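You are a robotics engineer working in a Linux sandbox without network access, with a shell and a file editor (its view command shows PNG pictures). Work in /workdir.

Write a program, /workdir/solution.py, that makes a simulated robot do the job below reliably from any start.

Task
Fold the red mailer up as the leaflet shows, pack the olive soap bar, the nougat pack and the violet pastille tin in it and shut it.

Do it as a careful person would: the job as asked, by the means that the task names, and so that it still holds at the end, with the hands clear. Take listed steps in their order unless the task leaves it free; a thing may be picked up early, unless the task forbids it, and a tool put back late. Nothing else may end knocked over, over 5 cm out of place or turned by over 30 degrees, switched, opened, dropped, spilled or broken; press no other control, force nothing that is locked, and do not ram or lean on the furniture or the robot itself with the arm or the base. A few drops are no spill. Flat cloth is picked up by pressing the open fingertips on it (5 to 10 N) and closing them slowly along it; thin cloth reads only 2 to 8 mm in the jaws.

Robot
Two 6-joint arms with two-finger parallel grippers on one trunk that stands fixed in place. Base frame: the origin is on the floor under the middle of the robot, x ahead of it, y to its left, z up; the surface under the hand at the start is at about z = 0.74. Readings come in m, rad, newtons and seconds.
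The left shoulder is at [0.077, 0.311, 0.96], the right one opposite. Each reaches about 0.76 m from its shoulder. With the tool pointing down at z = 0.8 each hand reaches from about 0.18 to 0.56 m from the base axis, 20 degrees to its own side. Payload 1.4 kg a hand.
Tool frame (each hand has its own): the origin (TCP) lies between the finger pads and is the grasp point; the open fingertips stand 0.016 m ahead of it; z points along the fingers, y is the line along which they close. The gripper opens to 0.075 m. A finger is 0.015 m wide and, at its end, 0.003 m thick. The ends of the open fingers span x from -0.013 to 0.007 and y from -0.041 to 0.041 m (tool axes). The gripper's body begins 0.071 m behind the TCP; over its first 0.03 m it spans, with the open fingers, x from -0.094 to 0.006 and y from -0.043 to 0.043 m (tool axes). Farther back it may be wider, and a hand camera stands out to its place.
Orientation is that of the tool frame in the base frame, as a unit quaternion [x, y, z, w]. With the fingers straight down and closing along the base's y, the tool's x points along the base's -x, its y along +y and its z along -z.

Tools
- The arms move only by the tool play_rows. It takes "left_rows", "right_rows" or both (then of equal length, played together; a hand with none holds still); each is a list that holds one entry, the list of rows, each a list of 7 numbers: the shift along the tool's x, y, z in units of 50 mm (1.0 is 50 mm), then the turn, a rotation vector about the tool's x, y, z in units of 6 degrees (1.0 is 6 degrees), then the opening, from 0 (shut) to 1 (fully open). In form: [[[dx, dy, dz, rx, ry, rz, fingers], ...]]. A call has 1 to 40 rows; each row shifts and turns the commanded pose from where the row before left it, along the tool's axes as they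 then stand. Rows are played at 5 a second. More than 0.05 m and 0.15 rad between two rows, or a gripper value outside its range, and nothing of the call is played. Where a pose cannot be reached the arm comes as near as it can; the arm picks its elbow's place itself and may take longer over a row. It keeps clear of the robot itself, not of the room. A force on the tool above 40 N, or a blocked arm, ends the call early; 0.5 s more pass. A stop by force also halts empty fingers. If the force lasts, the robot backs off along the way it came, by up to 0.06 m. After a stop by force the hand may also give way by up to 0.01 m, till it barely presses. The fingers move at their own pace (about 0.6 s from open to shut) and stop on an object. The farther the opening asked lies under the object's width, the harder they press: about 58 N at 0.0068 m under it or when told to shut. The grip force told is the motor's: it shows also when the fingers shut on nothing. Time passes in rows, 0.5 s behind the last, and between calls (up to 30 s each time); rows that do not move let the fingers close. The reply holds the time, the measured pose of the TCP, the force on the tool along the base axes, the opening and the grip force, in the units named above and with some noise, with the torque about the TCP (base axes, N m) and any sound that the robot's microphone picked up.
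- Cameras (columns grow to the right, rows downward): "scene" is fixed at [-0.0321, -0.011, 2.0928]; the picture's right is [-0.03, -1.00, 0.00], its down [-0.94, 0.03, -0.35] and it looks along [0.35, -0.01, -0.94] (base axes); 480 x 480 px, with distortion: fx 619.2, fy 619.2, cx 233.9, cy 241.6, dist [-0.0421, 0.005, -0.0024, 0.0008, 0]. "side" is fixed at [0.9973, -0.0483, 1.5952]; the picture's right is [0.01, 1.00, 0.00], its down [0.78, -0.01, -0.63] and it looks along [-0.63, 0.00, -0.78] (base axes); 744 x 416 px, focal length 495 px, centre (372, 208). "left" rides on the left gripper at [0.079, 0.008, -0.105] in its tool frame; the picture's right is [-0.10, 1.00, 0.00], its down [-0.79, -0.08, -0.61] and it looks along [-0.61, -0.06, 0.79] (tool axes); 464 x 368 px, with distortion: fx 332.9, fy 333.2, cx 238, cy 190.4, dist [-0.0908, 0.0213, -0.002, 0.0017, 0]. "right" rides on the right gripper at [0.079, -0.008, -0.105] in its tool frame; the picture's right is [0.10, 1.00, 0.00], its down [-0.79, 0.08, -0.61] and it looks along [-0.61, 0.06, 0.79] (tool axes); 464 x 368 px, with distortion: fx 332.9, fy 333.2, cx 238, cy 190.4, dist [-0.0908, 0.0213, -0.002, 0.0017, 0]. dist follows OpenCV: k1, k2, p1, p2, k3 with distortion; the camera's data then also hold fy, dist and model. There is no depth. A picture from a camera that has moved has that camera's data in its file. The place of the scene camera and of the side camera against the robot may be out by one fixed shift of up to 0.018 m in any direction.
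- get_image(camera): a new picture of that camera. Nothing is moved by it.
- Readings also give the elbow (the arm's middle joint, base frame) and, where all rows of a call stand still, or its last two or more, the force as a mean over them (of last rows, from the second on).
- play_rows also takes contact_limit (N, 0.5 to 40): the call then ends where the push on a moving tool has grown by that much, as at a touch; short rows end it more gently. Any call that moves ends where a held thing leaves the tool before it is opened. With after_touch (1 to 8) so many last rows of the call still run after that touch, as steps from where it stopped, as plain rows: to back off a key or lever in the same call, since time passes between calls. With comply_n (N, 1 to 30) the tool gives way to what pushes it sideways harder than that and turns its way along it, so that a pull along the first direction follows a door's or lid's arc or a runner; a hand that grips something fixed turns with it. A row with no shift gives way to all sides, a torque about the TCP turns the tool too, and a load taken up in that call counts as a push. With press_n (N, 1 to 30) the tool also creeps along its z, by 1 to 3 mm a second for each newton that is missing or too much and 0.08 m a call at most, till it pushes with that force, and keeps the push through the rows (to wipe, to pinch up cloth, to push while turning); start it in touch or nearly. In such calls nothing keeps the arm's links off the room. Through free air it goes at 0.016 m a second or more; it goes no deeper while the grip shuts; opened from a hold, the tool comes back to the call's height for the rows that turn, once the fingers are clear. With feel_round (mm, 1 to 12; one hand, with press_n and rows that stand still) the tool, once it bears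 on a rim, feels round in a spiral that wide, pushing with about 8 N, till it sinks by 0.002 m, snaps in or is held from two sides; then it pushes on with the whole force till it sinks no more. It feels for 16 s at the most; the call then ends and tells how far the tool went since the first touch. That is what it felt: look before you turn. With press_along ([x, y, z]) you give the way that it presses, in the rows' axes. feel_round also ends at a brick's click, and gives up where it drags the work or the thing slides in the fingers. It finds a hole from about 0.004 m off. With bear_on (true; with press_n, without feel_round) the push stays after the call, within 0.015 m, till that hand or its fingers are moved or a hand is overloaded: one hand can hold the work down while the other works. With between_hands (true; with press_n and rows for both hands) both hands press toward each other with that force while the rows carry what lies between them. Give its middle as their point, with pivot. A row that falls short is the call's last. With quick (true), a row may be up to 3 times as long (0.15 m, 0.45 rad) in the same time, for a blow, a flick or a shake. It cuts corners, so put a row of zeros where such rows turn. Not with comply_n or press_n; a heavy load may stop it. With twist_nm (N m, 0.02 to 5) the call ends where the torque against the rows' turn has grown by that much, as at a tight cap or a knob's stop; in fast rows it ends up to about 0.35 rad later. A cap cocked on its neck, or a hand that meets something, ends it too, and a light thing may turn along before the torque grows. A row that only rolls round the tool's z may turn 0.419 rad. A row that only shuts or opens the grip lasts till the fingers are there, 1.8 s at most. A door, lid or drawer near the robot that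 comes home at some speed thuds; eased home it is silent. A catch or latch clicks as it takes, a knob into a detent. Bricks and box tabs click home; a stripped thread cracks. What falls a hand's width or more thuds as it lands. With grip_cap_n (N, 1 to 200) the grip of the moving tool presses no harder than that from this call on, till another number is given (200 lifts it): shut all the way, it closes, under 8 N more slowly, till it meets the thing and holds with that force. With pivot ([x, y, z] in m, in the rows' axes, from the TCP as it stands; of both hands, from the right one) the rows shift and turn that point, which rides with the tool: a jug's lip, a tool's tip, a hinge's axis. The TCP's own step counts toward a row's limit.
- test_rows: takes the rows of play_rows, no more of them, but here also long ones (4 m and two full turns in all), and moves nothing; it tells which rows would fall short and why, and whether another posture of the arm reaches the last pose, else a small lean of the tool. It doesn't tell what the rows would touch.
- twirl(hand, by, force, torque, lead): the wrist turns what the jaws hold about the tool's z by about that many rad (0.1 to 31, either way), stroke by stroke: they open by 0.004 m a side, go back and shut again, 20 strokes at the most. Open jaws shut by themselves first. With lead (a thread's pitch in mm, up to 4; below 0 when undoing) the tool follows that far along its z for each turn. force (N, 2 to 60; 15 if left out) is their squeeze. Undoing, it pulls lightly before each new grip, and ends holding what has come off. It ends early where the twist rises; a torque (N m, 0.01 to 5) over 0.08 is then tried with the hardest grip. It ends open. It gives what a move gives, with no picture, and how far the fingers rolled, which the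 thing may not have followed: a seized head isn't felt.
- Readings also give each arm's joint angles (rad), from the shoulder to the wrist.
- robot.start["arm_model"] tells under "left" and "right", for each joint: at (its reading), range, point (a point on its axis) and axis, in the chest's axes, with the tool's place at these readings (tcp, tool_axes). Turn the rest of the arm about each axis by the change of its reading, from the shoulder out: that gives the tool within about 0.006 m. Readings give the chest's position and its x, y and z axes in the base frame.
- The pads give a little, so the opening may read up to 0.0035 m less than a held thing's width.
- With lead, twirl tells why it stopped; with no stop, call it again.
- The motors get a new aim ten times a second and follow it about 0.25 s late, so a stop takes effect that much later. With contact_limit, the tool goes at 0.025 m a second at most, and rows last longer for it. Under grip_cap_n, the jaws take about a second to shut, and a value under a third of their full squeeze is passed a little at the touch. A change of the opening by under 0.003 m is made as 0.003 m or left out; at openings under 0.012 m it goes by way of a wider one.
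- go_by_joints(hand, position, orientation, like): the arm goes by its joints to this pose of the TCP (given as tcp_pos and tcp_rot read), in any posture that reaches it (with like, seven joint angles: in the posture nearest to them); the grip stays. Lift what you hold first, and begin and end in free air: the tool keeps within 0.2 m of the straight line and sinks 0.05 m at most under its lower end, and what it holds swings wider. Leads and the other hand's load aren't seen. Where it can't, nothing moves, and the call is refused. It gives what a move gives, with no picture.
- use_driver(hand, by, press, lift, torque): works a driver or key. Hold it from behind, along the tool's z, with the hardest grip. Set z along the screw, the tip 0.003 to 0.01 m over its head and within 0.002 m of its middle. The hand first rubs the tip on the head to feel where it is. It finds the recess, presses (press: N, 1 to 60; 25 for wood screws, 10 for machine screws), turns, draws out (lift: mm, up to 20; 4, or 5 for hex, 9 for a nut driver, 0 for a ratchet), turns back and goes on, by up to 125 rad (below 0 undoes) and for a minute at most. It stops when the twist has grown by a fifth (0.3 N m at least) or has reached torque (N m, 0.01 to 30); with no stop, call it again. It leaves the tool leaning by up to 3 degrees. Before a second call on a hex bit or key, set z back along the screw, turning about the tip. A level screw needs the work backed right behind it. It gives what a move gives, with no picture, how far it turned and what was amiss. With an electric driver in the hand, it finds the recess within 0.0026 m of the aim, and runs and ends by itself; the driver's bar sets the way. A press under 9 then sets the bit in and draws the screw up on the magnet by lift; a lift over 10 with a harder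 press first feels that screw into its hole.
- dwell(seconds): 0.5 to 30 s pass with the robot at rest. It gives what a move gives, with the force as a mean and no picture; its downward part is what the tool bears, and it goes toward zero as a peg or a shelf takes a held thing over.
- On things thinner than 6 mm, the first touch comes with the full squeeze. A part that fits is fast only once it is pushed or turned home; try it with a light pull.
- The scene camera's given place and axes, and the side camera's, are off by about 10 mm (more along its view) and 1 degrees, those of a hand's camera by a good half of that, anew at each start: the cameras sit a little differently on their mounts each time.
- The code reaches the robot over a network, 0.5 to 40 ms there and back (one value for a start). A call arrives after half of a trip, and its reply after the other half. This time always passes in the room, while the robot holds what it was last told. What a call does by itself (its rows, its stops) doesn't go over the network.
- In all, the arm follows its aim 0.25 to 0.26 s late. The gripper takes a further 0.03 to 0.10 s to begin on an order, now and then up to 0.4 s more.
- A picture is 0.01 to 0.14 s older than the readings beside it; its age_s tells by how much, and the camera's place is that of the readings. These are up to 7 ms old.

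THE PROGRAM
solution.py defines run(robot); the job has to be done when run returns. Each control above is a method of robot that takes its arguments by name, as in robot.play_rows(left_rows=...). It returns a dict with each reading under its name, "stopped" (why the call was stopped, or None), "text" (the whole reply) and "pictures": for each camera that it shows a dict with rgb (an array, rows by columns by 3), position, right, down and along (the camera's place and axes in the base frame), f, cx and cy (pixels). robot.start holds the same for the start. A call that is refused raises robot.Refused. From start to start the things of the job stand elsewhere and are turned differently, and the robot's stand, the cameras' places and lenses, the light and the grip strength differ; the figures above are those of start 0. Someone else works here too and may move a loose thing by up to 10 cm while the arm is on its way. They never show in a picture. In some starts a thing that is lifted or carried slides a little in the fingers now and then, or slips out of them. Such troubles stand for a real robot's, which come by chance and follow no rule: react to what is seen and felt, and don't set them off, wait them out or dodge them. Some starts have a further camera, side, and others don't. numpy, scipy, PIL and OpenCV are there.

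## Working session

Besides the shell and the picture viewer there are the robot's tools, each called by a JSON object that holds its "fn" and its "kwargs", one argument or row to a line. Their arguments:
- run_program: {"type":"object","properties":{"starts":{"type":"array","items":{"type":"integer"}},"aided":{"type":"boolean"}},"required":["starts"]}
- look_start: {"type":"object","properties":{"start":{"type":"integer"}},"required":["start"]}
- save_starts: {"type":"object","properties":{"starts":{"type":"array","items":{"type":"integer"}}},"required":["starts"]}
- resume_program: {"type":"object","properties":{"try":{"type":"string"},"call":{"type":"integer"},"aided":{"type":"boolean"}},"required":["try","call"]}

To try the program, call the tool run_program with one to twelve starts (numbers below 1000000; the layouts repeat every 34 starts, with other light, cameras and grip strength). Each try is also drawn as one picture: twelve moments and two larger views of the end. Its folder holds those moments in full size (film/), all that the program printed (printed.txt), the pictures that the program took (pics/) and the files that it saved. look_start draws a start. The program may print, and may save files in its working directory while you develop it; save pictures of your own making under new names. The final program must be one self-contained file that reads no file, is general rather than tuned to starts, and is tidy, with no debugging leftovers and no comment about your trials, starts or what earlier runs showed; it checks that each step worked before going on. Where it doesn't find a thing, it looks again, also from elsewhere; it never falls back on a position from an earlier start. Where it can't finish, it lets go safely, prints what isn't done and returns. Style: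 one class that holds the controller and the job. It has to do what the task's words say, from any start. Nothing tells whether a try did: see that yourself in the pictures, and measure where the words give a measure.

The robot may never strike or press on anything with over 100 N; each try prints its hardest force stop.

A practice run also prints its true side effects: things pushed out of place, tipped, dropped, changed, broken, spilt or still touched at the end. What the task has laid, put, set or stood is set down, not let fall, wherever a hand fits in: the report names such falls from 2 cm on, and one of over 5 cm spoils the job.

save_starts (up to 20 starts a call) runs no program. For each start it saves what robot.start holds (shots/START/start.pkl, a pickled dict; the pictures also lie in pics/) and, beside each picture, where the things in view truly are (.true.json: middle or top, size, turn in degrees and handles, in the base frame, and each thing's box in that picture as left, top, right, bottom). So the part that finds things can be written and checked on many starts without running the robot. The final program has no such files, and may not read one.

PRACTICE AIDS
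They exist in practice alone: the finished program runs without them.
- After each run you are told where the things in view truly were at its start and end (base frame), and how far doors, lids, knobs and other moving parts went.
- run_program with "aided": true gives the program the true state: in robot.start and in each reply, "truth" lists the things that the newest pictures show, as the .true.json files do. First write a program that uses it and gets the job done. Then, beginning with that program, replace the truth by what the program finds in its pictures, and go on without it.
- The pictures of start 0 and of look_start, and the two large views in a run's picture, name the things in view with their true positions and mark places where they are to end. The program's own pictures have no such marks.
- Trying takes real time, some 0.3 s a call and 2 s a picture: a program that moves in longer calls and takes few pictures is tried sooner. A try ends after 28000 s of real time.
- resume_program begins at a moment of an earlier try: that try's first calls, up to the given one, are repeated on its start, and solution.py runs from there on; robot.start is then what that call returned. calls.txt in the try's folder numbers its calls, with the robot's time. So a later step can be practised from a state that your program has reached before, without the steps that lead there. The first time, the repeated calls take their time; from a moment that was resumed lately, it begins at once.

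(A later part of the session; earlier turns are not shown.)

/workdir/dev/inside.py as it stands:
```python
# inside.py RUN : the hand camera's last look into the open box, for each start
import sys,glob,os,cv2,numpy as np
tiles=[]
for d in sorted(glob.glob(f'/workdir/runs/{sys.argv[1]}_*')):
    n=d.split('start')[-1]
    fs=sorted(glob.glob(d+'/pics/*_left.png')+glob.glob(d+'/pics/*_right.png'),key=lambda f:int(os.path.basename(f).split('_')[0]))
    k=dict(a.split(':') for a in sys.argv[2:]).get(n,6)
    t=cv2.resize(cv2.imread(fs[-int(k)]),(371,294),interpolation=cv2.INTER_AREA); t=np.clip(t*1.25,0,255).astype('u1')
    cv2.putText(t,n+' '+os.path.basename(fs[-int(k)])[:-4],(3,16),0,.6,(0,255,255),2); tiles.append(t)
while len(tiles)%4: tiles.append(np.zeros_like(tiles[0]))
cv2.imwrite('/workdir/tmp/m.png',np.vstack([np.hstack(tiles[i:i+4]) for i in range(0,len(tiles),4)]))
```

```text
truly, at the end (base frame, m): small tower leg middle [0.299, -0.414, 0.766], turned -90.0 degrees; small tower leg middle [0.305, -0.483, 0.766], turned 90.0 degrees; tower arch middle [0.368, -0.435, 0.762], turned -90.0 degrees; small tower leg middle [0.299, -0.546, 0.766], turned 0.0 degrees; tower arch middle [0.368, -0.52, 0.762], turned -90.0 degrees; tower arch middle [0.42, -0.435, 0.762], turned -90.0 degrees; small tower leg middle [0.299, -0.603, 0.766], turned -90.0 degrees; tower arch middle [0.42, -0.52, 0.762], turned -90.0 degrees; large tower leg middle [0.497, -0.431, 0.773], turned 180.0 degrees; large tower leg middle [0.487, -0.517, 0.773], turned -90.0 degrees; narrow tower shaft middle [0.34, -0.66, 0.761], turned -90.0 degrees; large tower leg middle [0.57, -0.441, 0.773], turned 0.0 degrees; large tower leg middle [0.57, -0.517, 0.773], turned -90.0 degrees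; tower base middle [0.5, -0.655, 0.747], turned -90.0 degrees; red mailer right wall top middle [0.394, -0.094, 0.805], turned to 89.3 degrees (shut 90.0, open 0.0); red mailer left wall top middle [0.369, 0.085, 0.805], turned to 89.2 degrees (shut 90.0, open 0.0)
truly, parts that move: red mailer right outer wall turns from 90 (shut) to 0 (open) degrees: -0 at the start, -0 to 90.8 on the way, 89.6 at the end; red mailer right wall top turns from 90 (shut) to 0 (open) degrees: 0 at the start, 0 to 98.3 on the way, 89.3 at the end; red mailer right front ear turns from 90 (shut) to 0 (open) degrees: -0 at the start, -17.8 to 150.4 on the way, 89.5 at the end; red mailer right back ear turns from 90 (shut) to 0 (open) degrees: 0 at the start, -23.3 to 147.3 on the way, 89.5 at the end; red mailer right inner wall turns from 90 (shut) to 0 (open) degrees: 0 at the start, 0 to 114.5 on the way, 90.1 at the end; red mailer front wall turns from 90 (shut) to 0 (open) degrees: 0 at the start, -1.9 to 144.4 on the way, 89.2 at the end; red mailer back wall turns from 90 (shut) to 0 (open) degrees: -0 at the start, -0 to 146.2 on the way, 91.2 at the end; red mailer left inner wall turns from 90 (shut) to 0 (open) degrees: 0 at the start, 0 to 113.6 on the way, 90.2 at the end
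The mailer is folded, packed and shut.

start 13621: the program ran to its end; ended at 1148 s after 548 calls; force stops 0; side effects: none; picture: runs/110_start13621/film.png
truly, at the start (base frame, m): red mailer middle [0.337, -0.103, 0.741], turned -102.0 degrees; olive soap bar middle [0.355, 0.174, 0.748], turned 2.0 degrees; red mailer inside top [0.341, -0.104, 0.743], turned -102.0 degrees; nougat pack middle [0.397, -0.376, 0.748], turned 177.0 degrees; violet pastille tin middle [0.27, 0.116, 0.748], turned 176.0 degrees; red mailer left inner wall middle [0.378, 0.087, 0.741], turned to 0.0 degrees (shut 90.0, open 0.0); red mailer left wall top middle [0.371, 0.053, 0.741], turned to 0.0 degrees (shut 90.0, open 0.0); red mailer left front ear middle [0.279, 0.026, 0.741], turned to -0.0 degrees (shut 90.0, open 0.0); red mailer left outer wall middle [0.364, 0.019, 0.741], turned to -0.0 degrees (shut 90.0, open 0.0); red mailer left back ear middle [0.443, -0.01, 0.741], turned to 0.0 degrees (shut 90.0, open 0.0); red mailer right outer wall middle [0.31, -0.225, 0.741], turned to -0.0 degrees (shut 90.0, open 0.0); red mailer right front ear middle [0.23, -0.196, 0.741], turned to -0.0 degrees (shut 90.0, open 0.0); red mailer front wall middle [0.253, -0.084, 0.741], turned to 0.0 degrees (shut 90.0, open 0.0); red mailer right wall top middle [0.302, -0.259, 0.741], turned to 0.0 degrees (shut 90.0, open 0.0); red mailer right back ear middle [0.394, -0.232, 0.741], turned to 0.0 degrees (shut 90.0, open 0.0); red mailer right inner wall middle [0.295, -0.292, 0.741], turned to 0.0 degrees (shut 90.0, open 0.0)
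truly, at the end (base frame, m): small tower leg middle [0.249, -0.464, 0.766], turned -90.0 degrees; tower arch middle [0.318, -0.485, 0.762], turned -90.0 degrees; small tower leg middle [0.255, -0.533, 0.766], turned 90.0 degrees; tower arch middle [0.37, -0.485, 0.762], turned -90.0 degrees; tower arch middle [0.318, -0.57, 0.762], turned -90.0 degrees; small tower leg middle [0.249, -0.596, 0.766], turned 0.0 degrees; tower arch middle [0.37, -0.57, 0.762], turned -90.0 degrees; large tower leg middle [0.447, -0.481, 0.773], turned 180.0 degrees; small tower leg middle [0.249, -0.653, 0.766], turned -90.0 degrees; large tower leg middle [0.437, -0.567, 0.773], turned -90.0 degrees; large tower leg middle [0.52, -0.491, 0.773], turned 0.0 degrees; narrow tower shaft middle [0.29, -0.71, 0.761], turned -90.0 degrees; large tower leg middle [0.52, -0.567, 0.773], turned -90.0 degrees; red mailer right wall top middle [0.39, -0.126, 0.805], turned to 89.8 degrees (shut 90.0, open 0.0); red mailer right outer wall middle [0.391, -0.13, 0.773], turned to 89.6 degrees (shut 90.0, open 0.0); red mailer right inner wall middle [0.39, -0.123, 0.774], turned to 89.5 degrees (shut 90.0, open 0.0)
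truly, parts that move: red mailer left inner wall turns from 90 (shut) to 0 (open) degrees: 0 at the start, 0 to 116.3 on the way, 86.7 at the end; red mailer left wall top turns from 90 (shut) to 0 (open) degrees: 0 at the start, -0.1 to 98.2 on the way, 92.6 at the end; red mailer left front ear turns from 90 (shut) to 0 (open) degrees: -0 at the start, -18.6 to 150.2 on the way, 89.5 at the end; red mailer left outer wall turns from 90 (shut) to 0 (open) degrees: -0 at the start, -0 to 90.4 on the way, 89.6 at the end; red mailer left back ear turns from 90 (shut) to 0 (open) degrees: 0 at the start, -23 to 142.9 on the way, 89.5 at the end; red mailer right outer wall turns from 90 (shut) to 0 (open) degrees: -0 at the start, -0 to 90.4 on the way, 89.6 at the end; red mailer right front ear turns from 90 (shut) to 0 (open) degrees: -0 at the start, -18.6 to 155.7 on the way, 89.5 at the end; red mailer front wall turns from 90 (shut) to 0 (open) degrees: 0 at the start, -0.9 to 144.8 on the way, 89.3 at the end
The mailer is folded, packed and shut.

start 13623: the program ran to its end; ended at 1241 s after 573 calls; force stops 0; side effects: none; picture: runs/110_start13623/film.png
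truly, at the start (base frame, m): red mailer middle [0.407, 0.075, 0.741], turned -98.0 degrees; olive soap bar middle [0.548, 0.302, 0.748], turned 24.0 degrees; red mailer inside top [0.411, 0.074, 0.743], turned -98.0 degrees; nougat pack middle [0.647, -0.179, 0.748], turned 29.0 degrees; violet pastille tin middle [0.343, 0.266, 0.748], turned -121.0 degrees; red mailer right front ear middle [0.309, -0.027, 0.741], turned to -0.0 degrees (shut 90.0, open 0.0); red mailer right wall top middle [0.387, -0.084, 0.741], turned to 0.0 degrees (shut 90.0, open 0.0); red mailer right outer wall middle [0.391, -0.049, 0.741], turned to -0.0 degrees (shut 90.0, open 0.0); red mailer right inner wall middle [0.382, -0.118, 0.741], turned to 0.0 degrees (shut 90.0, open 0.0); red mailer front wall middle [0.323, 0.086, 0.741], turned to 0.0 degrees (shut 90.0, open 0.0); red mailer left front ear middle [0.339, 0.199, 0.741], turned to -0.0 degrees (shut 90.0, open 0.0); red mailer left wall top middle [0.428, 0.233, 0.741], turned to 0.0 degrees (shut 90.0, open 0.0); red mailer right back ear middle [0.476, -0.049, 0.741], turned to 0.0 degrees (shut 90.0, open 0.0); red mailer left outer wall middle [0.424, 0.199, 0.741], turned to -0.0 degrees (shut 90.0, open 0.0); red mailer left inner wall middle [0.433, 0.267, 0.741], turned to 0.0 degrees (shut 90.0, open 0.0); red mailer back wall middle [0.492, 0.064, 0.741], turned to -0.0 degrees (shut 90.0, open 0.0)
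truly, at the end (base frame, m): small tower leg middle [0.349, -0.446, 0.766], turned 0.0 degrees; small tower leg middle [0.349, -0.503, 0.766], turned -90.0 degrees; small tower leg middle [0.355, -0.383, 0.766], turned 90.0 degrees; small tower leg middle [0.349, -0.314, 0.766], turned -90.0 degrees; tower arch middle [0.418, -0.42, 0.762], turned -90.0 degrees; narrow tower shaft middle [0.39, -0.56, 0.761], turned -90.0 degrees; tower arch middle [0.418, -0.335, 0.762], turned -90.0 degrees; tower arch middle [0.47, -0.42, 0.762], turned -90.0 degrees; tower arch middle [0.47, -0.335, 0.762], turned -90.0 degrees; large tower leg middle [0.537, -0.417, 0.773], turned -90.0 degrees; large tower leg middle [0.547, -0.331, 0.773], turned 180.0 degrees; tower base middle [0.55, -0.555, 0.747], turned -90.0 degrees; large tower leg middle [0.62, -0.417, 0.773], turned -90.0 degrees; large tower leg middle [0.62, -0.341, 0.773], turned 0.0 degrees
truly, parts that move: red mailer right front ear turns from 90 (shut) to 0 (open) degrees: -0 at the start, -13.4 to 148.2 on the way, 89.5 at the end; red mailer right wall top turns from 90 (shut) to 0 (open) degrees: 0 at the start, 0 to 98 on the way, 92.3 at the end; red mailer right outer wall turns from 90 (shut) to 0 (open) degrees: -0 at the start, -0 to 90.6 on the way, 89.6 at the end; red mailer right inner wall turns from 90 (shut) to 0 (open) degrees: 0 at the start, 0 to 118.9 on the way, 87 at the end; red mailer front wall turns from 90 (shut) to 0 (open) degrees: 0 at the start, -2.9 to 142.8 on the way, 89.4 at the end; red mailer left front ear turns from 90 (shut) to 0 (open) degrees: -0 at the start, -13.4 to 151.9 on the way, 89.5 at the end; red mailer left wall top turns from 90 (shut) to 0 (open) degrees: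 0 at the start, -0.1 to 99 on the way, 93.4 at the end; red mailer right back ear turns from 90 (shut) to 0 (open) degrees: 0 at the start, -21.7 to 146.3 on the way, 89.5 at the end
While moving the pastille tin aside: stopped in row 4 (left hand): the held thing left the tool; the commanded pose is now the measured one
The mailer is folded, packed and shut.

start 13624: the program ran to its end; ended at 1222 s after 553 calls; force stops 0; side effects: none; picture: runs/110_start13624/film.png
truly, at the start (base frame, m): red mailer middle [0.379, -0.058, 0.741], turned -106.0 degrees; olive soap bar middle [0.322, 0.166, 0.748], turned -75.0 degrees; red mailer inside top [0.383, -0.059, 0.743], turned -106.0 degrees; nougat pack middle [0.516, -0.346, 0.748], turned 124.0 degrees; violet pastille tin middle [0.561, 0.143, 0.748], turned -77.0 degrees; red mailer left front ear middle [0.33, 0.075, 0.741], turned to -0.0 degrees (shut 90.0, open 0.0); red mailer right front ear middle [0.267, -0.144, 0.741], turned to -0.0 degrees (shut 90.0, open 0.0); red mailer right outer wall middle [0.344, -0.178, 0.741], turned to -0.0 degrees (shut 90.0, open 0.0); red mailer front wall middle [0.297, -0.034, 0.741], turned to 0.0 degrees (shut 90.0, open 0.0); red mailer right wall top middle [0.335, -0.212, 0.741], turned to 0.0 degrees (shut 90.0, open 0.0); red mailer left outer wall middle [0.414, 0.062, 0.741], turned to -0.0 degrees (shut 90.0, open 0.0); red mailer left wall top middle [0.423, 0.096, 0.741], turned to 0.0 degrees (shut 90.0, open 0.0); red mailer left inner wall middle [0.433, 0.128, 0.741], turned to 0.0 degrees (shut 90.0, open 0.0); red mailer right inner wall middle [0.325, -0.245, 0.741], turned to 0.0 degrees (shut 90.0, open 0.0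); red mailer right back ear middle [0.428, -0.191, 0.741], turned to 0.0 degrees (shut 90.0, open 0.0); red mailer back wall middle [0.461, -0.082, 0.741], turned to -0.0 degrees (shut 90.0, open 0.0)
truly, at the end (base frame, m): small tower leg middle [0.249, -0.464, 0.766], turned -90.0 degrees; small tower leg middle [0.255, -0.533, 0.766], turned 90.0 degrees; small tower leg middle [0.249, -0.596, 0.766], turned 0.0 degrees; small tower leg middle [0.249, -0.653, 0.766], turned -90.0 degrees; tower arch middle [0.318, -0.485, 0.762], turned -90.0 degrees; tower arch middle [0.318, -0.57, 0.762], turned -90.0 degrees; red mailer left wall top middle [0.359, 0.056, 0.805], turned to 85.2 degrees (shut 90.0, open 0.0); narrow tower shaft middle [0.29, -0.71, 0.761], turned -90.0 degrees; red mailer left outer wall middle [0.358, 0.059, 0.773], turned to 89.6 degrees (shut 90.0, open 0.0)
truly, parts that move: red mailer left front ear turns from 90 (shut) to 0 (open) degrees: -0 at the start, -19.6 to 147.3 on the way, 89.5 at the end; red mailer right front ear turns from 90 (shut) to 0 (open) degrees: -0 at the start, -19.6 to 157.3 on the way, 89.5 at the end; red mailer right outer wall turns from 90 (shut) to 0 (open) degrees: -0 at the start, -0 to 90.8 on the way, 89.6 at the end; red mailer front wall turns from 90 (shut) to 0 (open) degrees: 0 at the start, -2.4 to 145.1 on the way, 89.2 at the end; red mailer right wall top turns from 90 (shut) to 0 (open) degrees: 0 at the start, 0 to 97.9 on the way, 92 at the end; red mailer left outer wall turns from 90 (shut) to 0 (open) degrees: -0 at the start, -0 to 90.4 on the way, 89.6 at the end; red mailer left wall top turns from 90 (shut) to 0 (open) degrees: 0 at the start, -0.1 to 98.1 on the way, 85.2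 at the end; red mailer left inner wall turns from 90 (shut) to 0 (open) degrees: 0 at the start, 0 to 117.6 on the way, 94.2 at the end
The mailer is folded, packed and shut.

start 13625: the program ran to its end; ended at 1180 s after 543 calls; force stops 0; side effects: none; picture: runs/110_start13625/film.png
truly, at the start (base frame, m): red mailer middle [0.389, -0.015, 0.741], turned -110.0 degrees; olive soap bar middle [0.464, 0.235, 0.748], turned -90.0 degrees; red mailer inside top [0.393, -0.016, 0.743], turned -110.0 degrees; nougat pack middle [0.555, -0.272, 0.748], turned -163.0 degrees; violet pastille tin middle [0.288, 0.199, 0.748], turned 40.0 degrees; red mailer right wall top middle [0.335, -0.165, 0.741], turned to 0.0 degrees (shut 90.0, open 0.0); red mailer right outer wall middle [0.347, -0.132, 0.741], turned to 0.0 degrees (shut 90.0, open 0.0); red mailer right front ear middle [0.271, -0.093, 0.741], turned to -0.0 degrees (shut 90.0, open 0.0); red mailer right inner wall middle [0.323, -0.197, 0.741], turned to 0.0 degrees (shut 90.0, open 0.0); red mailer left front ear middle [0.349, 0.121, 0.741], turned to -0.0 degrees (shut 90.0, open 0.0); red mailer right back ear middle [0.43, -0.15, 0.741], turned to 0.0 degrees (shut 90.0, open 0.0); red mailer front wall middle [0.309, 0.014, 0.741], turned to 0.0 degrees (shut 90.0, open 0.0); red mailer left outer wall middle [0.432, 0.103, 0.741], turned to 0.0 degrees (shut 90.0, open 0.0); red mailer left wall top middle [0.444, 0.136, 0.741], turned to 0.0 degrees (shut 90.0, open 0.0); red mailer left inner wall middle [0.455, 0.168, 0.741], turned to 0.0 degrees (shut 90.0, open 0.0); red mailer back wall middle [0.47, -0.044, 0.741], turned to -0.0 degrees (shut 90.0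, open 0.0)
truly, at the end (base frame, m): red mailer middle [0.373, 0.006, 0.741], turned -81.0 degrees; red mailer left wall top middle [0.36, 0.095, 0.804], turned to 92.9 degrees (shut 90.0, open 0.0); small tower leg middle [0.299, -0.546, 0.766], turned 0.0 degrees; small tower leg middle [0.305, -0.483, 0.766], turned 90.0 degrees; red mailer left outer wall middle [0.359, 0.098, 0.773], turned to 89.6 degrees (shut 90.0, open 0.0); small tower leg middle [0.299, -0.603, 0.766], turned -90.0 degrees; small tower leg middle [0.299, -0.414, 0.766], turned -90.0 degrees; red mailer left inner wall middle [0.36, 0.091, 0.773], turned to 86.4 degrees (shut 90.0, open 0.0); red mailer left lid wing middle [0.361, 0.087, 0.781], turned to 89.9 degrees (shut 90.0, open 0.0)
truly, parts that move: red mailer right wall top turns from 90 (shut) to 0 (open) degrees: 0 at the start, 0 to 97.7 on the way, 87.1 at the end; red mailer right outer wall turns from 90 (shut) to 0 (open) degrees: 0 at the start, 0 to 90.7 on the way, 89.6 at the end; red mailer right front ear turns from 90 (shut) to 0 (open) degrees: -0 at the start, -20 to 155.6 on the way, 89.5 at the end; red mailer right inner wall turns from 90 (shut) to 0 (open) degrees: 0 at the start, 0 to 116.1 on the way, 92.2 at the end; red mailer left front ear turns from 90 (shut) to 0 (open) degrees: -0 at the start, -20 to 155.4 on the way, 89.5 at the end; red mailer right back ear turns from 90 (shut) to 0 (open) degrees: 0 at the start, -21.9 to 141.2 on the way, 89.5 at the end; red mailer front wall turns from 90 (shut) to 0 (open) degrees: 0 at the start, -2.9 to 145.2 on the way, 89.1 at the end; red mailer left outer wall turns from 90 (shut) to 0 (open) degrees: 0 at the start, 0 to 90.4 on the way, 89.6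 at the end
The mailer is folded, packed and shut.

start 13626: the program ran to its end; ended at 1252 s after 574 calls; force stops 0; side effects: none; picture: runs/110_start13626/film.png
truly, at the start (base frame, m): red mailer middle [0.415, -0.055, 0.741], turned -105.0 degrees; olive soap bar middle [0.557, 0.144, 0.748], turned 166.0 degrees; red mailer inside top [0.419, -0.056, 0.743], turned -105.0 degrees; nougat pack middle [0.581, -0.272, 0.748], turned 112.0 degrees; violet pastille tin middle [0.353, 0.193, 0.748], turned 89.0 degrees; red mailer right front ear middle [0.304, -0.143, 0.741], turned to -0.0 degrees (shut 90.0, open 0.0); red mailer left front ear middle [0.363, 0.077, 0.741], turned to -0.0 degrees (shut 90.0, open 0.0); red mailer right outer wall middle [0.383, -0.175, 0.741], turned to -0.0 degrees (shut 90.0, open 0.0); red mailer front wall middle [0.332, -0.033, 0.741], turned to 0.0 degrees (shut 90.0, open 0.0); red mailer right wall top middle [0.374, -0.209, 0.741], turned to 0.0 degrees (shut 90.0, open 0.0); red mailer right inner wall middle [0.365, -0.242, 0.741], turned to 0.0 degrees (shut 90.0, open 0.0); red mailer left outer wall middle [0.447, 0.066, 0.741], turned to -0.0 degrees (shut 90.0, open 0.0); red mailer left wall top middle [0.456, 0.1, 0.741], turned to 0.0 degrees (shut 90.0, open 0.0); red mailer left inner wall middle [0.465, 0.133, 0.741], turned to 0.0 degrees (shut 90.0, open 0.0); red mailer right back ear middle [0.467, -0.186, 0.741], turned to 0.0 degrees (shut 90.0, open 0.0); red mailer back wall middle [0.498, -0.077, 0.741], turned to -0.0 degrees (shut 90.0, open 0.0)
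truly, at the end (base frame, m): small tower leg middle [0.299, -0.464, 0.766], turned -90.0 degrees; small tower leg middle [0.305, -0.533, 0.766], turned 90.0 degrees; tower arch middle [0.368, -0.485, 0.762], turned -90.0 degrees; small tower leg middle [0.299, -0.596, 0.766], turned 0.0 degrees; tower arch middle [0.42, -0.485, 0.762], turned -90.0 degrees; tower arch middle [0.368, -0.57, 0.762], turned -90.0 degrees; tower arch middle [0.42, -0.57, 0.762], turned -90.0 degrees; small tower leg middle [0.299, -0.653, 0.766], turned -90.0 degrees; large tower leg middle [0.497, -0.481, 0.773], turned 180.0 degrees; large tower leg middle [0.487, -0.567, 0.773], turned -90.0 degrees; narrow tower shaft middle [0.34, -0.71, 0.761], turned -90.0 degrees; red mailer right wall top middle [0.366, -0.123, 0.805], turned to 83.1 degrees (shut 90.0, open 0.0); large tower leg middle [0.57, -0.491, 0.773], turned 0.0 degrees; red mailer right outer wall middle [0.367, -0.126, 0.773], turned to 89.6 degrees (shut 90.0, open 0.0); red mailer right inner wall middle [0.365, -0.119, 0.774], turned to 96.2 degrees (shut 90.0, open 0.0); large tower leg middle [0.57, -0.567, 0.773], turned -90.0 degrees
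truly, parts that move: red mailer right front ear turns from 90 (shut) to 0 (open) degrees: -0 at the start, -20.6 to 156.8 on the way, 89.5 at the end; red mailer left front ear turns from 90 (shut) to 0 (open) degrees: -0 at the start, -20.6 to 152.1 on the way, 89.5 at the end; red mailer right outer wall turns from 90 (shut) to 0 (open) degrees: -0 at the start, -0 to 90.7 on the way, 89.6 at the end; red mailer front wall turns from 90 (shut) to 0 (open) degrees: 0 at the start, -2 to 145.5 on the way, 89.4 at the end; red mailer right wall top turns from 90 (shut) to 0 (open) degrees: 0 at the start, 0 to 84.5 on the way, 83.1 at the end; red mailer right inner wall turns from 90 (shut) to 0 (open) degrees: 0 at the start, 0 to 119.6 on the way, 96.2 at the end; red mailer left outer wall turns from 90 (shut) to 0 (open) degrees: -0 at the start, -0 to 90.4 on the way, 89.6 at the end; red mailer left wall top turns from 90 (shut) to 0 (open) degrees: 0 at the start, -0.1 to 98.2 on the way, 92.5 at the end
The mailer is folded, packed and shut.

start 13627: the program ran to its end; ended at 1233 s after 571 calls; force stops 0; side effects: none; picture: runs/110_start13627/film.png
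truly, at the start (base frame, m): red mailer middle [0.456, 0.024, 0.741], turned -96.0 degrees; olive soap bar middle [0.694, 0.177, 0.748], turned 172.0 degrees; red mailer inside top [0.46, 0.024, 0.743], turned -96.0 degrees; nougat pack middle [0.677, -0.335, 0.748], turned 72.0 degrees; violet pastille tin middle [0.597, 0.211, 0.748], turned -90.0 degrees; red mailer right front ear middle [0.36, -0.08, 0.741], turned to -0.0 degrees (shut 90.0, open 0.0); red mailer right wall top middle [0.439, -0.135, 0.741], turned to 0.0 degrees (shut 90.0, open 0.0); red mailer right outer wall middle [0.442, -0.1, 0.741], turned to -0.0 degrees (shut 90.0, open 0.0); red mailer right inner wall middle [0.435, -0.169, 0.741], turned to 0.0 degrees (shut 90.0, open 0.0); red mailer front wall middle [0.371, 0.033, 0.741], turned to 0.0 degrees (shut 90.0, open 0.0); red mailer right back ear middle [0.527, -0.098, 0.741], turned to 0.0 degrees (shut 90.0, open 0.0); red mailer back wall middle [0.541, 0.015, 0.741], turned to -0.0 degrees (shut 90.0, open 0.0); red mailer left front ear middle [0.385, 0.146, 0.741], turned to -0.0 degrees (shut 90.0, open 0.0); small tower leg middle [0.399, -0.414, 0.766], turned -90.0 degrees; red mailer right lid wing middle [0.613, -0.099, 0.741], turned to 0.0 degrees (shut 90.0, open 0.0); red mailer left outer wall middle [0.47, 0.148, 0.741], turned to -0.0 degrees (shut 90.0, open 0.0)
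truly, at the end (base frame, m): red mailer left wall top middle [0.384, 0.094, 0.805], turned to 89.2 degrees (shut 90.0, open 0.0); red mailer left outer wall middle [0.383, 0.097, 0.773], turned to 89.6 degrees (shut 90.0, open 0.0); red mailer left inner wall middle [0.385, 0.09, 0.774], turned to 90.1 degrees (shut 90.0, open 0.0); red mailer left lid wing middle [0.386, 0.085, 0.781], turned to 91.1 degrees (shut 90.0, open 0.0)
truly, parts that move: red mailer right front ear turns from 90 (shut) to 0 (open) degrees: -0 at the start, -16.6 to 148.5 on the way, 89.5 at the end; red mailer right wall top turns from 90 (shut) to 0 (open) degrees: 0 at the start, 0 to 97.9 on the way, 89.1 at the end; red mailer right outer wall turns from 90 (shut) to 0 (open) degrees: -0 at the start, -2.1 to 90.4 on the way, 89.6 at the end; red mailer right inner wall turns from 90 (shut) to 0 (open) degrees: 0 at the start, -0.1 to 112.8 on the way, 90.2 at the end; red mailer front wall turns from 90 (shut) to 0 (open) degrees: 0 at the start, -1.6 to 144 on the way, 89.2 at the end; red mailer right back ear turns from 90 (shut) to 0 (open) degrees: 0 at the start, -23.9 to 142.6 on the way, 89.5 at the end; red mailer back wall turns from 90 (shut) to 0 (open) degrees: -0 at the start, -0 to 146.4 on the way, 91.2 at the end; red mailer left front ear turns from 90 (shut) to 0 (open) degrees: -0 at the start, -16.6 to 152.4 on the way, 89.5 at the end
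While moving the pastille tin aside: the pastille tin is no longer where it was
The mailer is folded, packed and shut.

start 13629: the program ran to its end; ended at 1172 s after 534 calls; force stops 0; side effects: none; picture: runs/110_start13629/film.png
truly, at the start (base frame, m): red mailer middle [0.373, 0.033, 0.741], turned 179.0 degrees; olive soap bar middle [0.452, 0.192, 0.748], turned -99.0 degrees; red mailer inside top [0.373, 0.029, 0.743], turned 179.0 degrees; nougat pack middle [0.363, -0.357, 0.748], turned -70.0 degrees; violet pastille tin middle [0.252, 0.23, 0.748], turned -59.0 degrees; red mailer back wall middle [0.372, -0.053, 0.741], turned to -0.0 degrees (shut 90.0, open 0.0); red mailer lid middle [0.371, -0.137, 0.741], turned to -0.0 degrees (shut 90.0, open 0.0); red mailer right lid wing middle [0.266, -0.136, 0.741], turned to 0.0 degrees (shut 90.0, open 0.0); red mailer right back ear middle [0.258, -0.05, 0.741], turned to 0.0 degrees (shut 90.0, open 0.0); red mailer front wall middle [0.374, 0.118, 0.741], turned to 0.0 degrees (shut 90.0, open 0.0); red mailer right front ear middle [0.26, 0.118, 0.741], turned to -0.0 degrees (shut 90.0, open 0.0); red mailer tuck flap middle [0.37, -0.217, 0.741], turned to -0.0 degrees (shut 90.0, open 0.0); red mailer right outer wall middle [0.248, 0.034, 0.741], turned to -0.0 degrees (shut 90.0, open 0.0); red mailer left lid wing middle [0.476, -0.138, 0.741], turned to 0.0 degrees (shut 90.0, open 0.0); red mailer right wall top middle [0.213, 0.035, 0.741], turned to -0.0 degrees (shut 90.0, open 0.0); red mailer left back ear middle [0.486, -0.053, 0.741], turned to 0.0 degrees (shut 90.0, open 0.0)
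truly, at the end (base frame, m): red mailer middle [0.381, -0.024, 0.741], turned -81.0 degrees; small tower leg middle [0.249, -0.464, 0.766], turned -90.0 degrees; small tower leg middle [0.255, -0.533, 0.766], turned 90.0 degrees; small tower leg middle [0.249, -0.596, 0.766], turned 0.0 degrees; small tower leg middle [0.249, -0.653, 0.766], turned -90.0 degrees; tower arch middle [0.318, -0.485, 0.762], turned -90.0 degrees; tower arch middle [0.318, -0.57, 0.762], turned -90.0 degrees; red mailer left wall top middle [0.367, 0.065, 0.805], turned to 87.9 degrees (shut 90.0, open 0.0); red mailer left outer wall middle [0.366, 0.068, 0.773], turned to 89.6 degrees (shut 90.0, open 0.0); narrow tower shaft middle [0.29, -0.71, 0.761], turned -90.0 degrees; red mailer left inner wall middle [0.367, 0.061, 0.774], turned to 91.4 degrees (shut 90.0, open 0.0); red mailer left lid wing middle [0.369, 0.057, 0.779], turned to 89.1 degrees (shut 90.0, open 0.0)
truly, parts that move: red mailer back wall turns from 90 (shut) to 0 (open) degrees: -0 at the start, -0 to 145.1 on the way, 91 at the end; red mailer lid turns from 90 (shut) to 0 (open) degrees: -0 at the start, -3.8 to 91.5 on the way, 91.5 at the end; red mailer right lid wing turns from 90 (shut) to 0 (open) degrees: 0 at the start, 0 to 151.9 on the way, 90.8 at the end; red mailer right back ear turns from 90 (shut) to 0 (open) degrees: 0 at the start, -20.4 to 164.9 on the way, 89.5 at the end; red mailer front wall turns from 90 (shut) to 0 (open) degrees: 0 at the start, -2 to 143.2 on the way, 89.4 at the end; red mailer right front ear turns from 90 (shut) to 0 (open) degrees: -0 at the start, -14.1 to 155 on the way, 89.5 at the end; red mailer tuck flap turns from 90 (shut) to 0 (open) degrees: -0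 at the start, -0 to 132.4 on the way, 88.1 at the end; red mailer right outer wall turns from 90 (shut) to 0 (open) degrees: -0 at the start, -0 to 90.7 on the way, 89.6 at the end
The mailer is folded, packed and shut.

start 13630: the program ran to its end; ended at 1182 s after 542 calls; force stops 0; side effects: none; picture: runs/110_start13630/film.png
truly, at the start (base frame, m): red mailer middle [0.401, -0.076, 0.741], turned -97.0 degrees; olive soap bar middle [0.338, 0.173, 0.748], turned -125.0 degrees; red mailer inside top [0.405, -0.076, 0.743], turned -97.0 degrees; nougat pack middle [0.353, -0.39, 0.748], turned -42.0 degrees; violet pastille tin middle [0.603, 0.129, 0.748], turned -110.0 degrees; red mailer left front ear middle [0.331, 0.047, 0.741], turned to -0.0 degrees (shut 90.0, open 0.0); red mailer front wall middle [0.317, -0.066, 0.741], turned to 0.0 degrees (shut 90.0, open 0.0); red mailer left outer wall middle [0.416, 0.049, 0.741], turned to -0.0 degrees (shut 90.0, open 0.0); red mailer left wall top middle [0.42, 0.083, 0.741], turned to 0.0 degrees (shut 90.0, open 0.0); red mailer right front ear middle [0.304, -0.179, 0.741], turned to -0.0 degrees (shut 90.0, open 0.0); red mailer left inner wall middle [0.424, 0.117, 0.741], turned to 0.0 degrees (shut 90.0, open 0.0); red mailer right outer wall middle [0.387, -0.2, 0.741], turned to -0.0 degrees (shut 90.0, open 0.0); red mailer right wall top middle [0.383, -0.234, 0.741], turned to 0.0 degrees (shut 90.0, open 0.0); red mailer right inner wall middle [0.379, -0.268, 0.741], turned to 0.0 degrees (shut 90.0, open 0.0); red mailer left back ear middle [0.498, 0.028, 0.741], turned to 0.0 degrees (shut 90.0, open 0.0); red mailer right back ear middle [0.472,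 -0.198, 0.741], turned to 0.0 degrees (shut 90.0, open 0.0)
truly, at the end (base frame, m): red mailer left wall top middle [0.356, 0.057, 0.805], turned to 88.0 degrees (shut 90.0, open 0.0); red mailer left outer wall middle [0.355, 0.06, 0.773], turned to 89.6 degrees (shut 90.0, open 0.0); red mailer left inner wall middle [0.357, 0.053, 0.774], turned to 91.3 degrees (shut 90.0, open 0.0)
truly, parts that move: red mailer left front ear turns from 90 (shut) to 0 (open) degrees: -0 at the start, -15.5 to 154.1 on the way, 89.5 at the end; red mailer front wall turns from 90 (shut) to 0 (open) degrees: 0 at the start, -2 to 143.8 on the way, 89.4 at the end; red mailer left outer wall turns from 90 (shut) to 0 (open) degrees: -0 at the start, -0 to 90.4 on the way, 89.6 at the end; red mailer left wall top turns from 90 (shut) to 0 (open) degrees: 0 at the start, -0.2 to 98.2 on the way, 88 at the end; red mailer right front ear turns from 90 (shut) to 0 (open) degrees: -0 at the start, -15.5 to 154.5 on the way, 89.5 at the end; red mailer left inner wall turns from 90 (shut) to 0 (open) degrees: 0 at the start, 0 to 114.8 on the way, 91.3 at the end; red mailer right outer wall turns from 90 (shut) to 0 (open) degrees: -0 at the start, -0 to 90.7 on the way, 89.6 at the end; red mailer right wall top turns from 90 (shut) to 0 (open) degrees: 0 at the start, 0 to 97.7 on the way, 84.7 at the end
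The mailer is folded, packed and shut.
```

```bash
cd /workdir; cmp solution.py tmp/final_110.py && echo same; python3 dev/ends.py 110; cp tmp/m.png tmp/ends110.png; python3 dev/inside.py 110; cp tmp/m.png tmp/inside110.png; cat src/22_track.py; ls runs/110_start10232/pics | grep -E '(left|right).png' | sort -n | tail -22 | tr '\n' ' '
```

```text
same

    # ------------------------------------------------------------------ following the mailer

    def locked_creases(self):
        """The creases that the walls whose tabs have clicked home keep square."""
        parts = ('outer', 'top', 'inner', 'front ear', 'back ear')
        locked = {f'{side} {part}': 90.0 for side in SIDE if self.latched[side] for part in parts}
        return locked and {**locked, 'front': 90.0, 'back': 89.0}

    def overlap(self, views, box, fold):
        """The area (m^2, all views together) that is red inside the model's silhouette, less the area that isn't."""
        frames = self.frames(box, fold)
        return sum(float(cv2.sumElems(view['evidence'] * self.silhouette(view, frames))[0]) for view in views)

    def scan_creases(self, views, panels, expected):
        """Tries each of these creases at all angles; where the views can't tell, it stays as expected.

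        The silhouette tells, and so does a panel's pale cut edge. A tilted floor leaves the back wall flat."""
        def merit(fold, panel):
            axes, origin = self.frames(fold=fold)[panel]
            rim = self.rim[panel][0] @ axes.T + origin
            cut = sum(self.sample(view['cut'], self.project(view, rim)).sum() for view in views)
            surprise = min(abs(fold[panel] - expected[panel]) / 30, 1)
            return self.overlap(views, self.box, fold) + 3e-5 * cut - 1.2e-4 * surprise

        for panel in panels:
            sweep = np.arange(-10 * (panel != 'floor'), self.most(panel) + 1, 5.0)
            folds = [{**self.fold, panel: angle, **({'back': angle} if panel == 'floor' and angle else {})}
                     for angle in np.r_[expected[panel], self.fold[panel], sweep]]
            self.fold = max(folds, key=lambda fold: merit(fold, panel))

    @staticmethod
    def most(panel):
        """The largest angle that a crease is looked for at."""
        return 90 if panel in ('floor', 'front', 'back') or 'outer' in panel else 95 if panel == 'lid' else 135

    def scan_table(self, views, turned=48):
        """Looks for the mailer, folded as expected, round its expected place and turned by up to so much."""
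        view, half = views[0], 70
        middle = self.at(0, 0, 0.03)
        per_metre = (self.project(view, middle + np.eye(3)[:2] / 100) - self.project(view, middle)) * 100
        padded = cv2.copyMakeBorder(view['evidence'], half, half, half, half, cv2.BORDER_CONSTANT, value=0)
        boxes = [self.box]
        for heading in self.box[2] + np.arange(-turned, turned + 1, 6):
            shape = self.silhouette(view, self.frames([*self.box[:2], heading])).astype('f')
            pixel = cv2.minMaxLoc(cv2.matchTemplate(padded, shape, cv2.TM_CCORR))[3]
            boxes.append(np.r_[self.box[:2] + np.linalg.solve(per_metre.T, np.array(pixel) - half), heading])
        self.box = max(boxes, key=lambda box: self.overlap(views, box, self.fold) + 3e-4 * (box is boxes[0]))

    def fit_edges(self, views, doubtful):
        """Fits the mailer's pose and its creases to the edges of the red, each as freely as it is in doubt."""
        panels = [panel for panel in PANELS if panel != 'floor' and panel not in self.locked_creases()
                  and (panel in doubtful or self.fold['back' if panel == 'lid' else panel] > 15)]
        most = [self.most(panel) for panel in panels]
        start = np.r_[self.box, [self.fold[panel] for panel in panels]]
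        slack = np.r_[0.006, 0.006, 3, [8 if panel in doubtful else 3 for panel in panels]]

        def frames(state):
            return self.frames(state[:3], {**self.fold, **dict(zip(panels, state[3:]))})

        def errors(state):
            placed = frames(state)
            edges = [self.robust(self.misfit(view, placed, found) / noise) / 2 for view, found, noise in matches]
            return np.concatenate([*edges, (state - start) / slack, np.maximum(state[3:] - most, 0)])

        state = start
        for reach in (7, 4, 2.5):
            matches = [(view, self.edges(view, frames(state), reach * view['zoom']), reach * view['zoom'] / 4)
                       for view in views]
            state = least_squares(errors, state, x_scale=slack, max_nfev=8).x
        self.box = np.r_[state[:2], wrap(state[2])]
        self.fold.update(zip(panels, np.minimum(state[3:], most)))

    def weigh(self, view):
        """Adds to a view what each pixel says for the mailer being there, and where thin pale lines cross the red."""
        pixel = np.linalg.norm(self.at(0, 0, 0.03) - view['place']) / view['f']
        zoom = max(1, 0.0015 / pixel)
        thin, wide = (np.ones((2 * int(1.5 * zoom) + more,) * 2, 'u1') for more in (1, 3))
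        closed = cv2.morphologyEx((view['red'] | view['hidden']).astype('u1'), cv2.MORPH_CLOSE, wide)
        outside = ~binary_fill_holes(closed)
        well_in, well_out = (cv2.erode(part.astype('u1'), thin) for part in (~outside, outside))
        evidence = view['red'] * well_in - (0.5 + 0.5 * view['ground']) * well_out
        cut = (cv2.morphologyEx(view['red_green'], cv2.MORPH_BLACKHAT, wide) > 0.2) & ~outside & ~view['hidden']
        view.update(zoom=zoom, evidence=(evidence * pixel ** 2).astype('f'), ground=closed == 0,
                    cut=cv2.blur(cv2.dilate(cut.astype('f'), thin), wide.shape))

    def fit_mailer(self, views, doubtful):
        """Fits the model to the views from its expected pose, then from wider searches till it agrees with them."""
        for view in views:
            self.weigh(view)
        locked = self.locked_creases()
        box, expected, fits = self.box, {**self.fold, **locked}, []
        doubtful = [panel for panel in doubtful if panel not in locked]
        for turned in (0, 48, 180):
            self.box, self.fold = box, dict(expected)
            if turned:
                self.scan_table(views, turned)
            self.scan_creases(views, doubtful, expected)
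            self.scan_table(views)
            self.scan_creases(views, doubtful, expected)
            self.fit_edges(views, doubtful)
            fits.append((self.overlap(views, self.box, self.fold) - 2e-6 * turned, self.box, self.fold))
            _, self.box, self.fold = max(fits, key=lambda fit: fit[0])
            agreement = self.agreement(views)
            if agreement > 0.93 and (turned or not doubtful):
                return
        if agreement < 0.7:
            self.box, self.fold = box, expected
            raise Hindered('the mailer does not look as it should')

    def agreement(self, views):
        """One where the views show red all over the model's silhouette, zero where they do so on half of it."""
        covered = np.concatenate([view['evidence'][self.silhouette(view, self.frames()) > 0] for view in views])
        return covered.sum() / (np.abs(covered).sum() + 1e-4)

    def track(self, *doubtful, hand=None):
        """Looks where the mailer is and how it is folded; the creases named may be far from what was expected."""
        self.fit_mailer([self.look(name) for name in self.fixed + [hand] * bool(hand)], doubtful)

    def inspect(self, hands, place, yaws, slope, *doubtful):
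        """As track, with a close look by each of these hands, which then stand clear; gives what they saw.

        The place (a, b, z) to look at and the yaws to look along are given for the left hand."""
        views = []
        for hand in hands:
            s = SIDE[hand]
            views.append(self.gaze(hand, self.at(*np.multiply(place, [1, s, 1])), [0.26, 0.3],
                                   self.box[2] + s * np.array(yaws), slope))
            self.park(hand)
        views = list(filter(None, views))
        self.fit_mailer([self.look(name) for name in self.fixed] + views, doubtful)
        return views
123_left.png 204_left.png 211_left.png 257_right.png 264_left.png 332_right.png 382_left.png 403_left.png 422_left.png 429_right.png 449_right.png 458_left.png 478_left.png 492_left.png 499_left.png 519_left.png 557_left.png 660_left.png 699_right.png 727_left.png 759_left.png 762_right.png 
```

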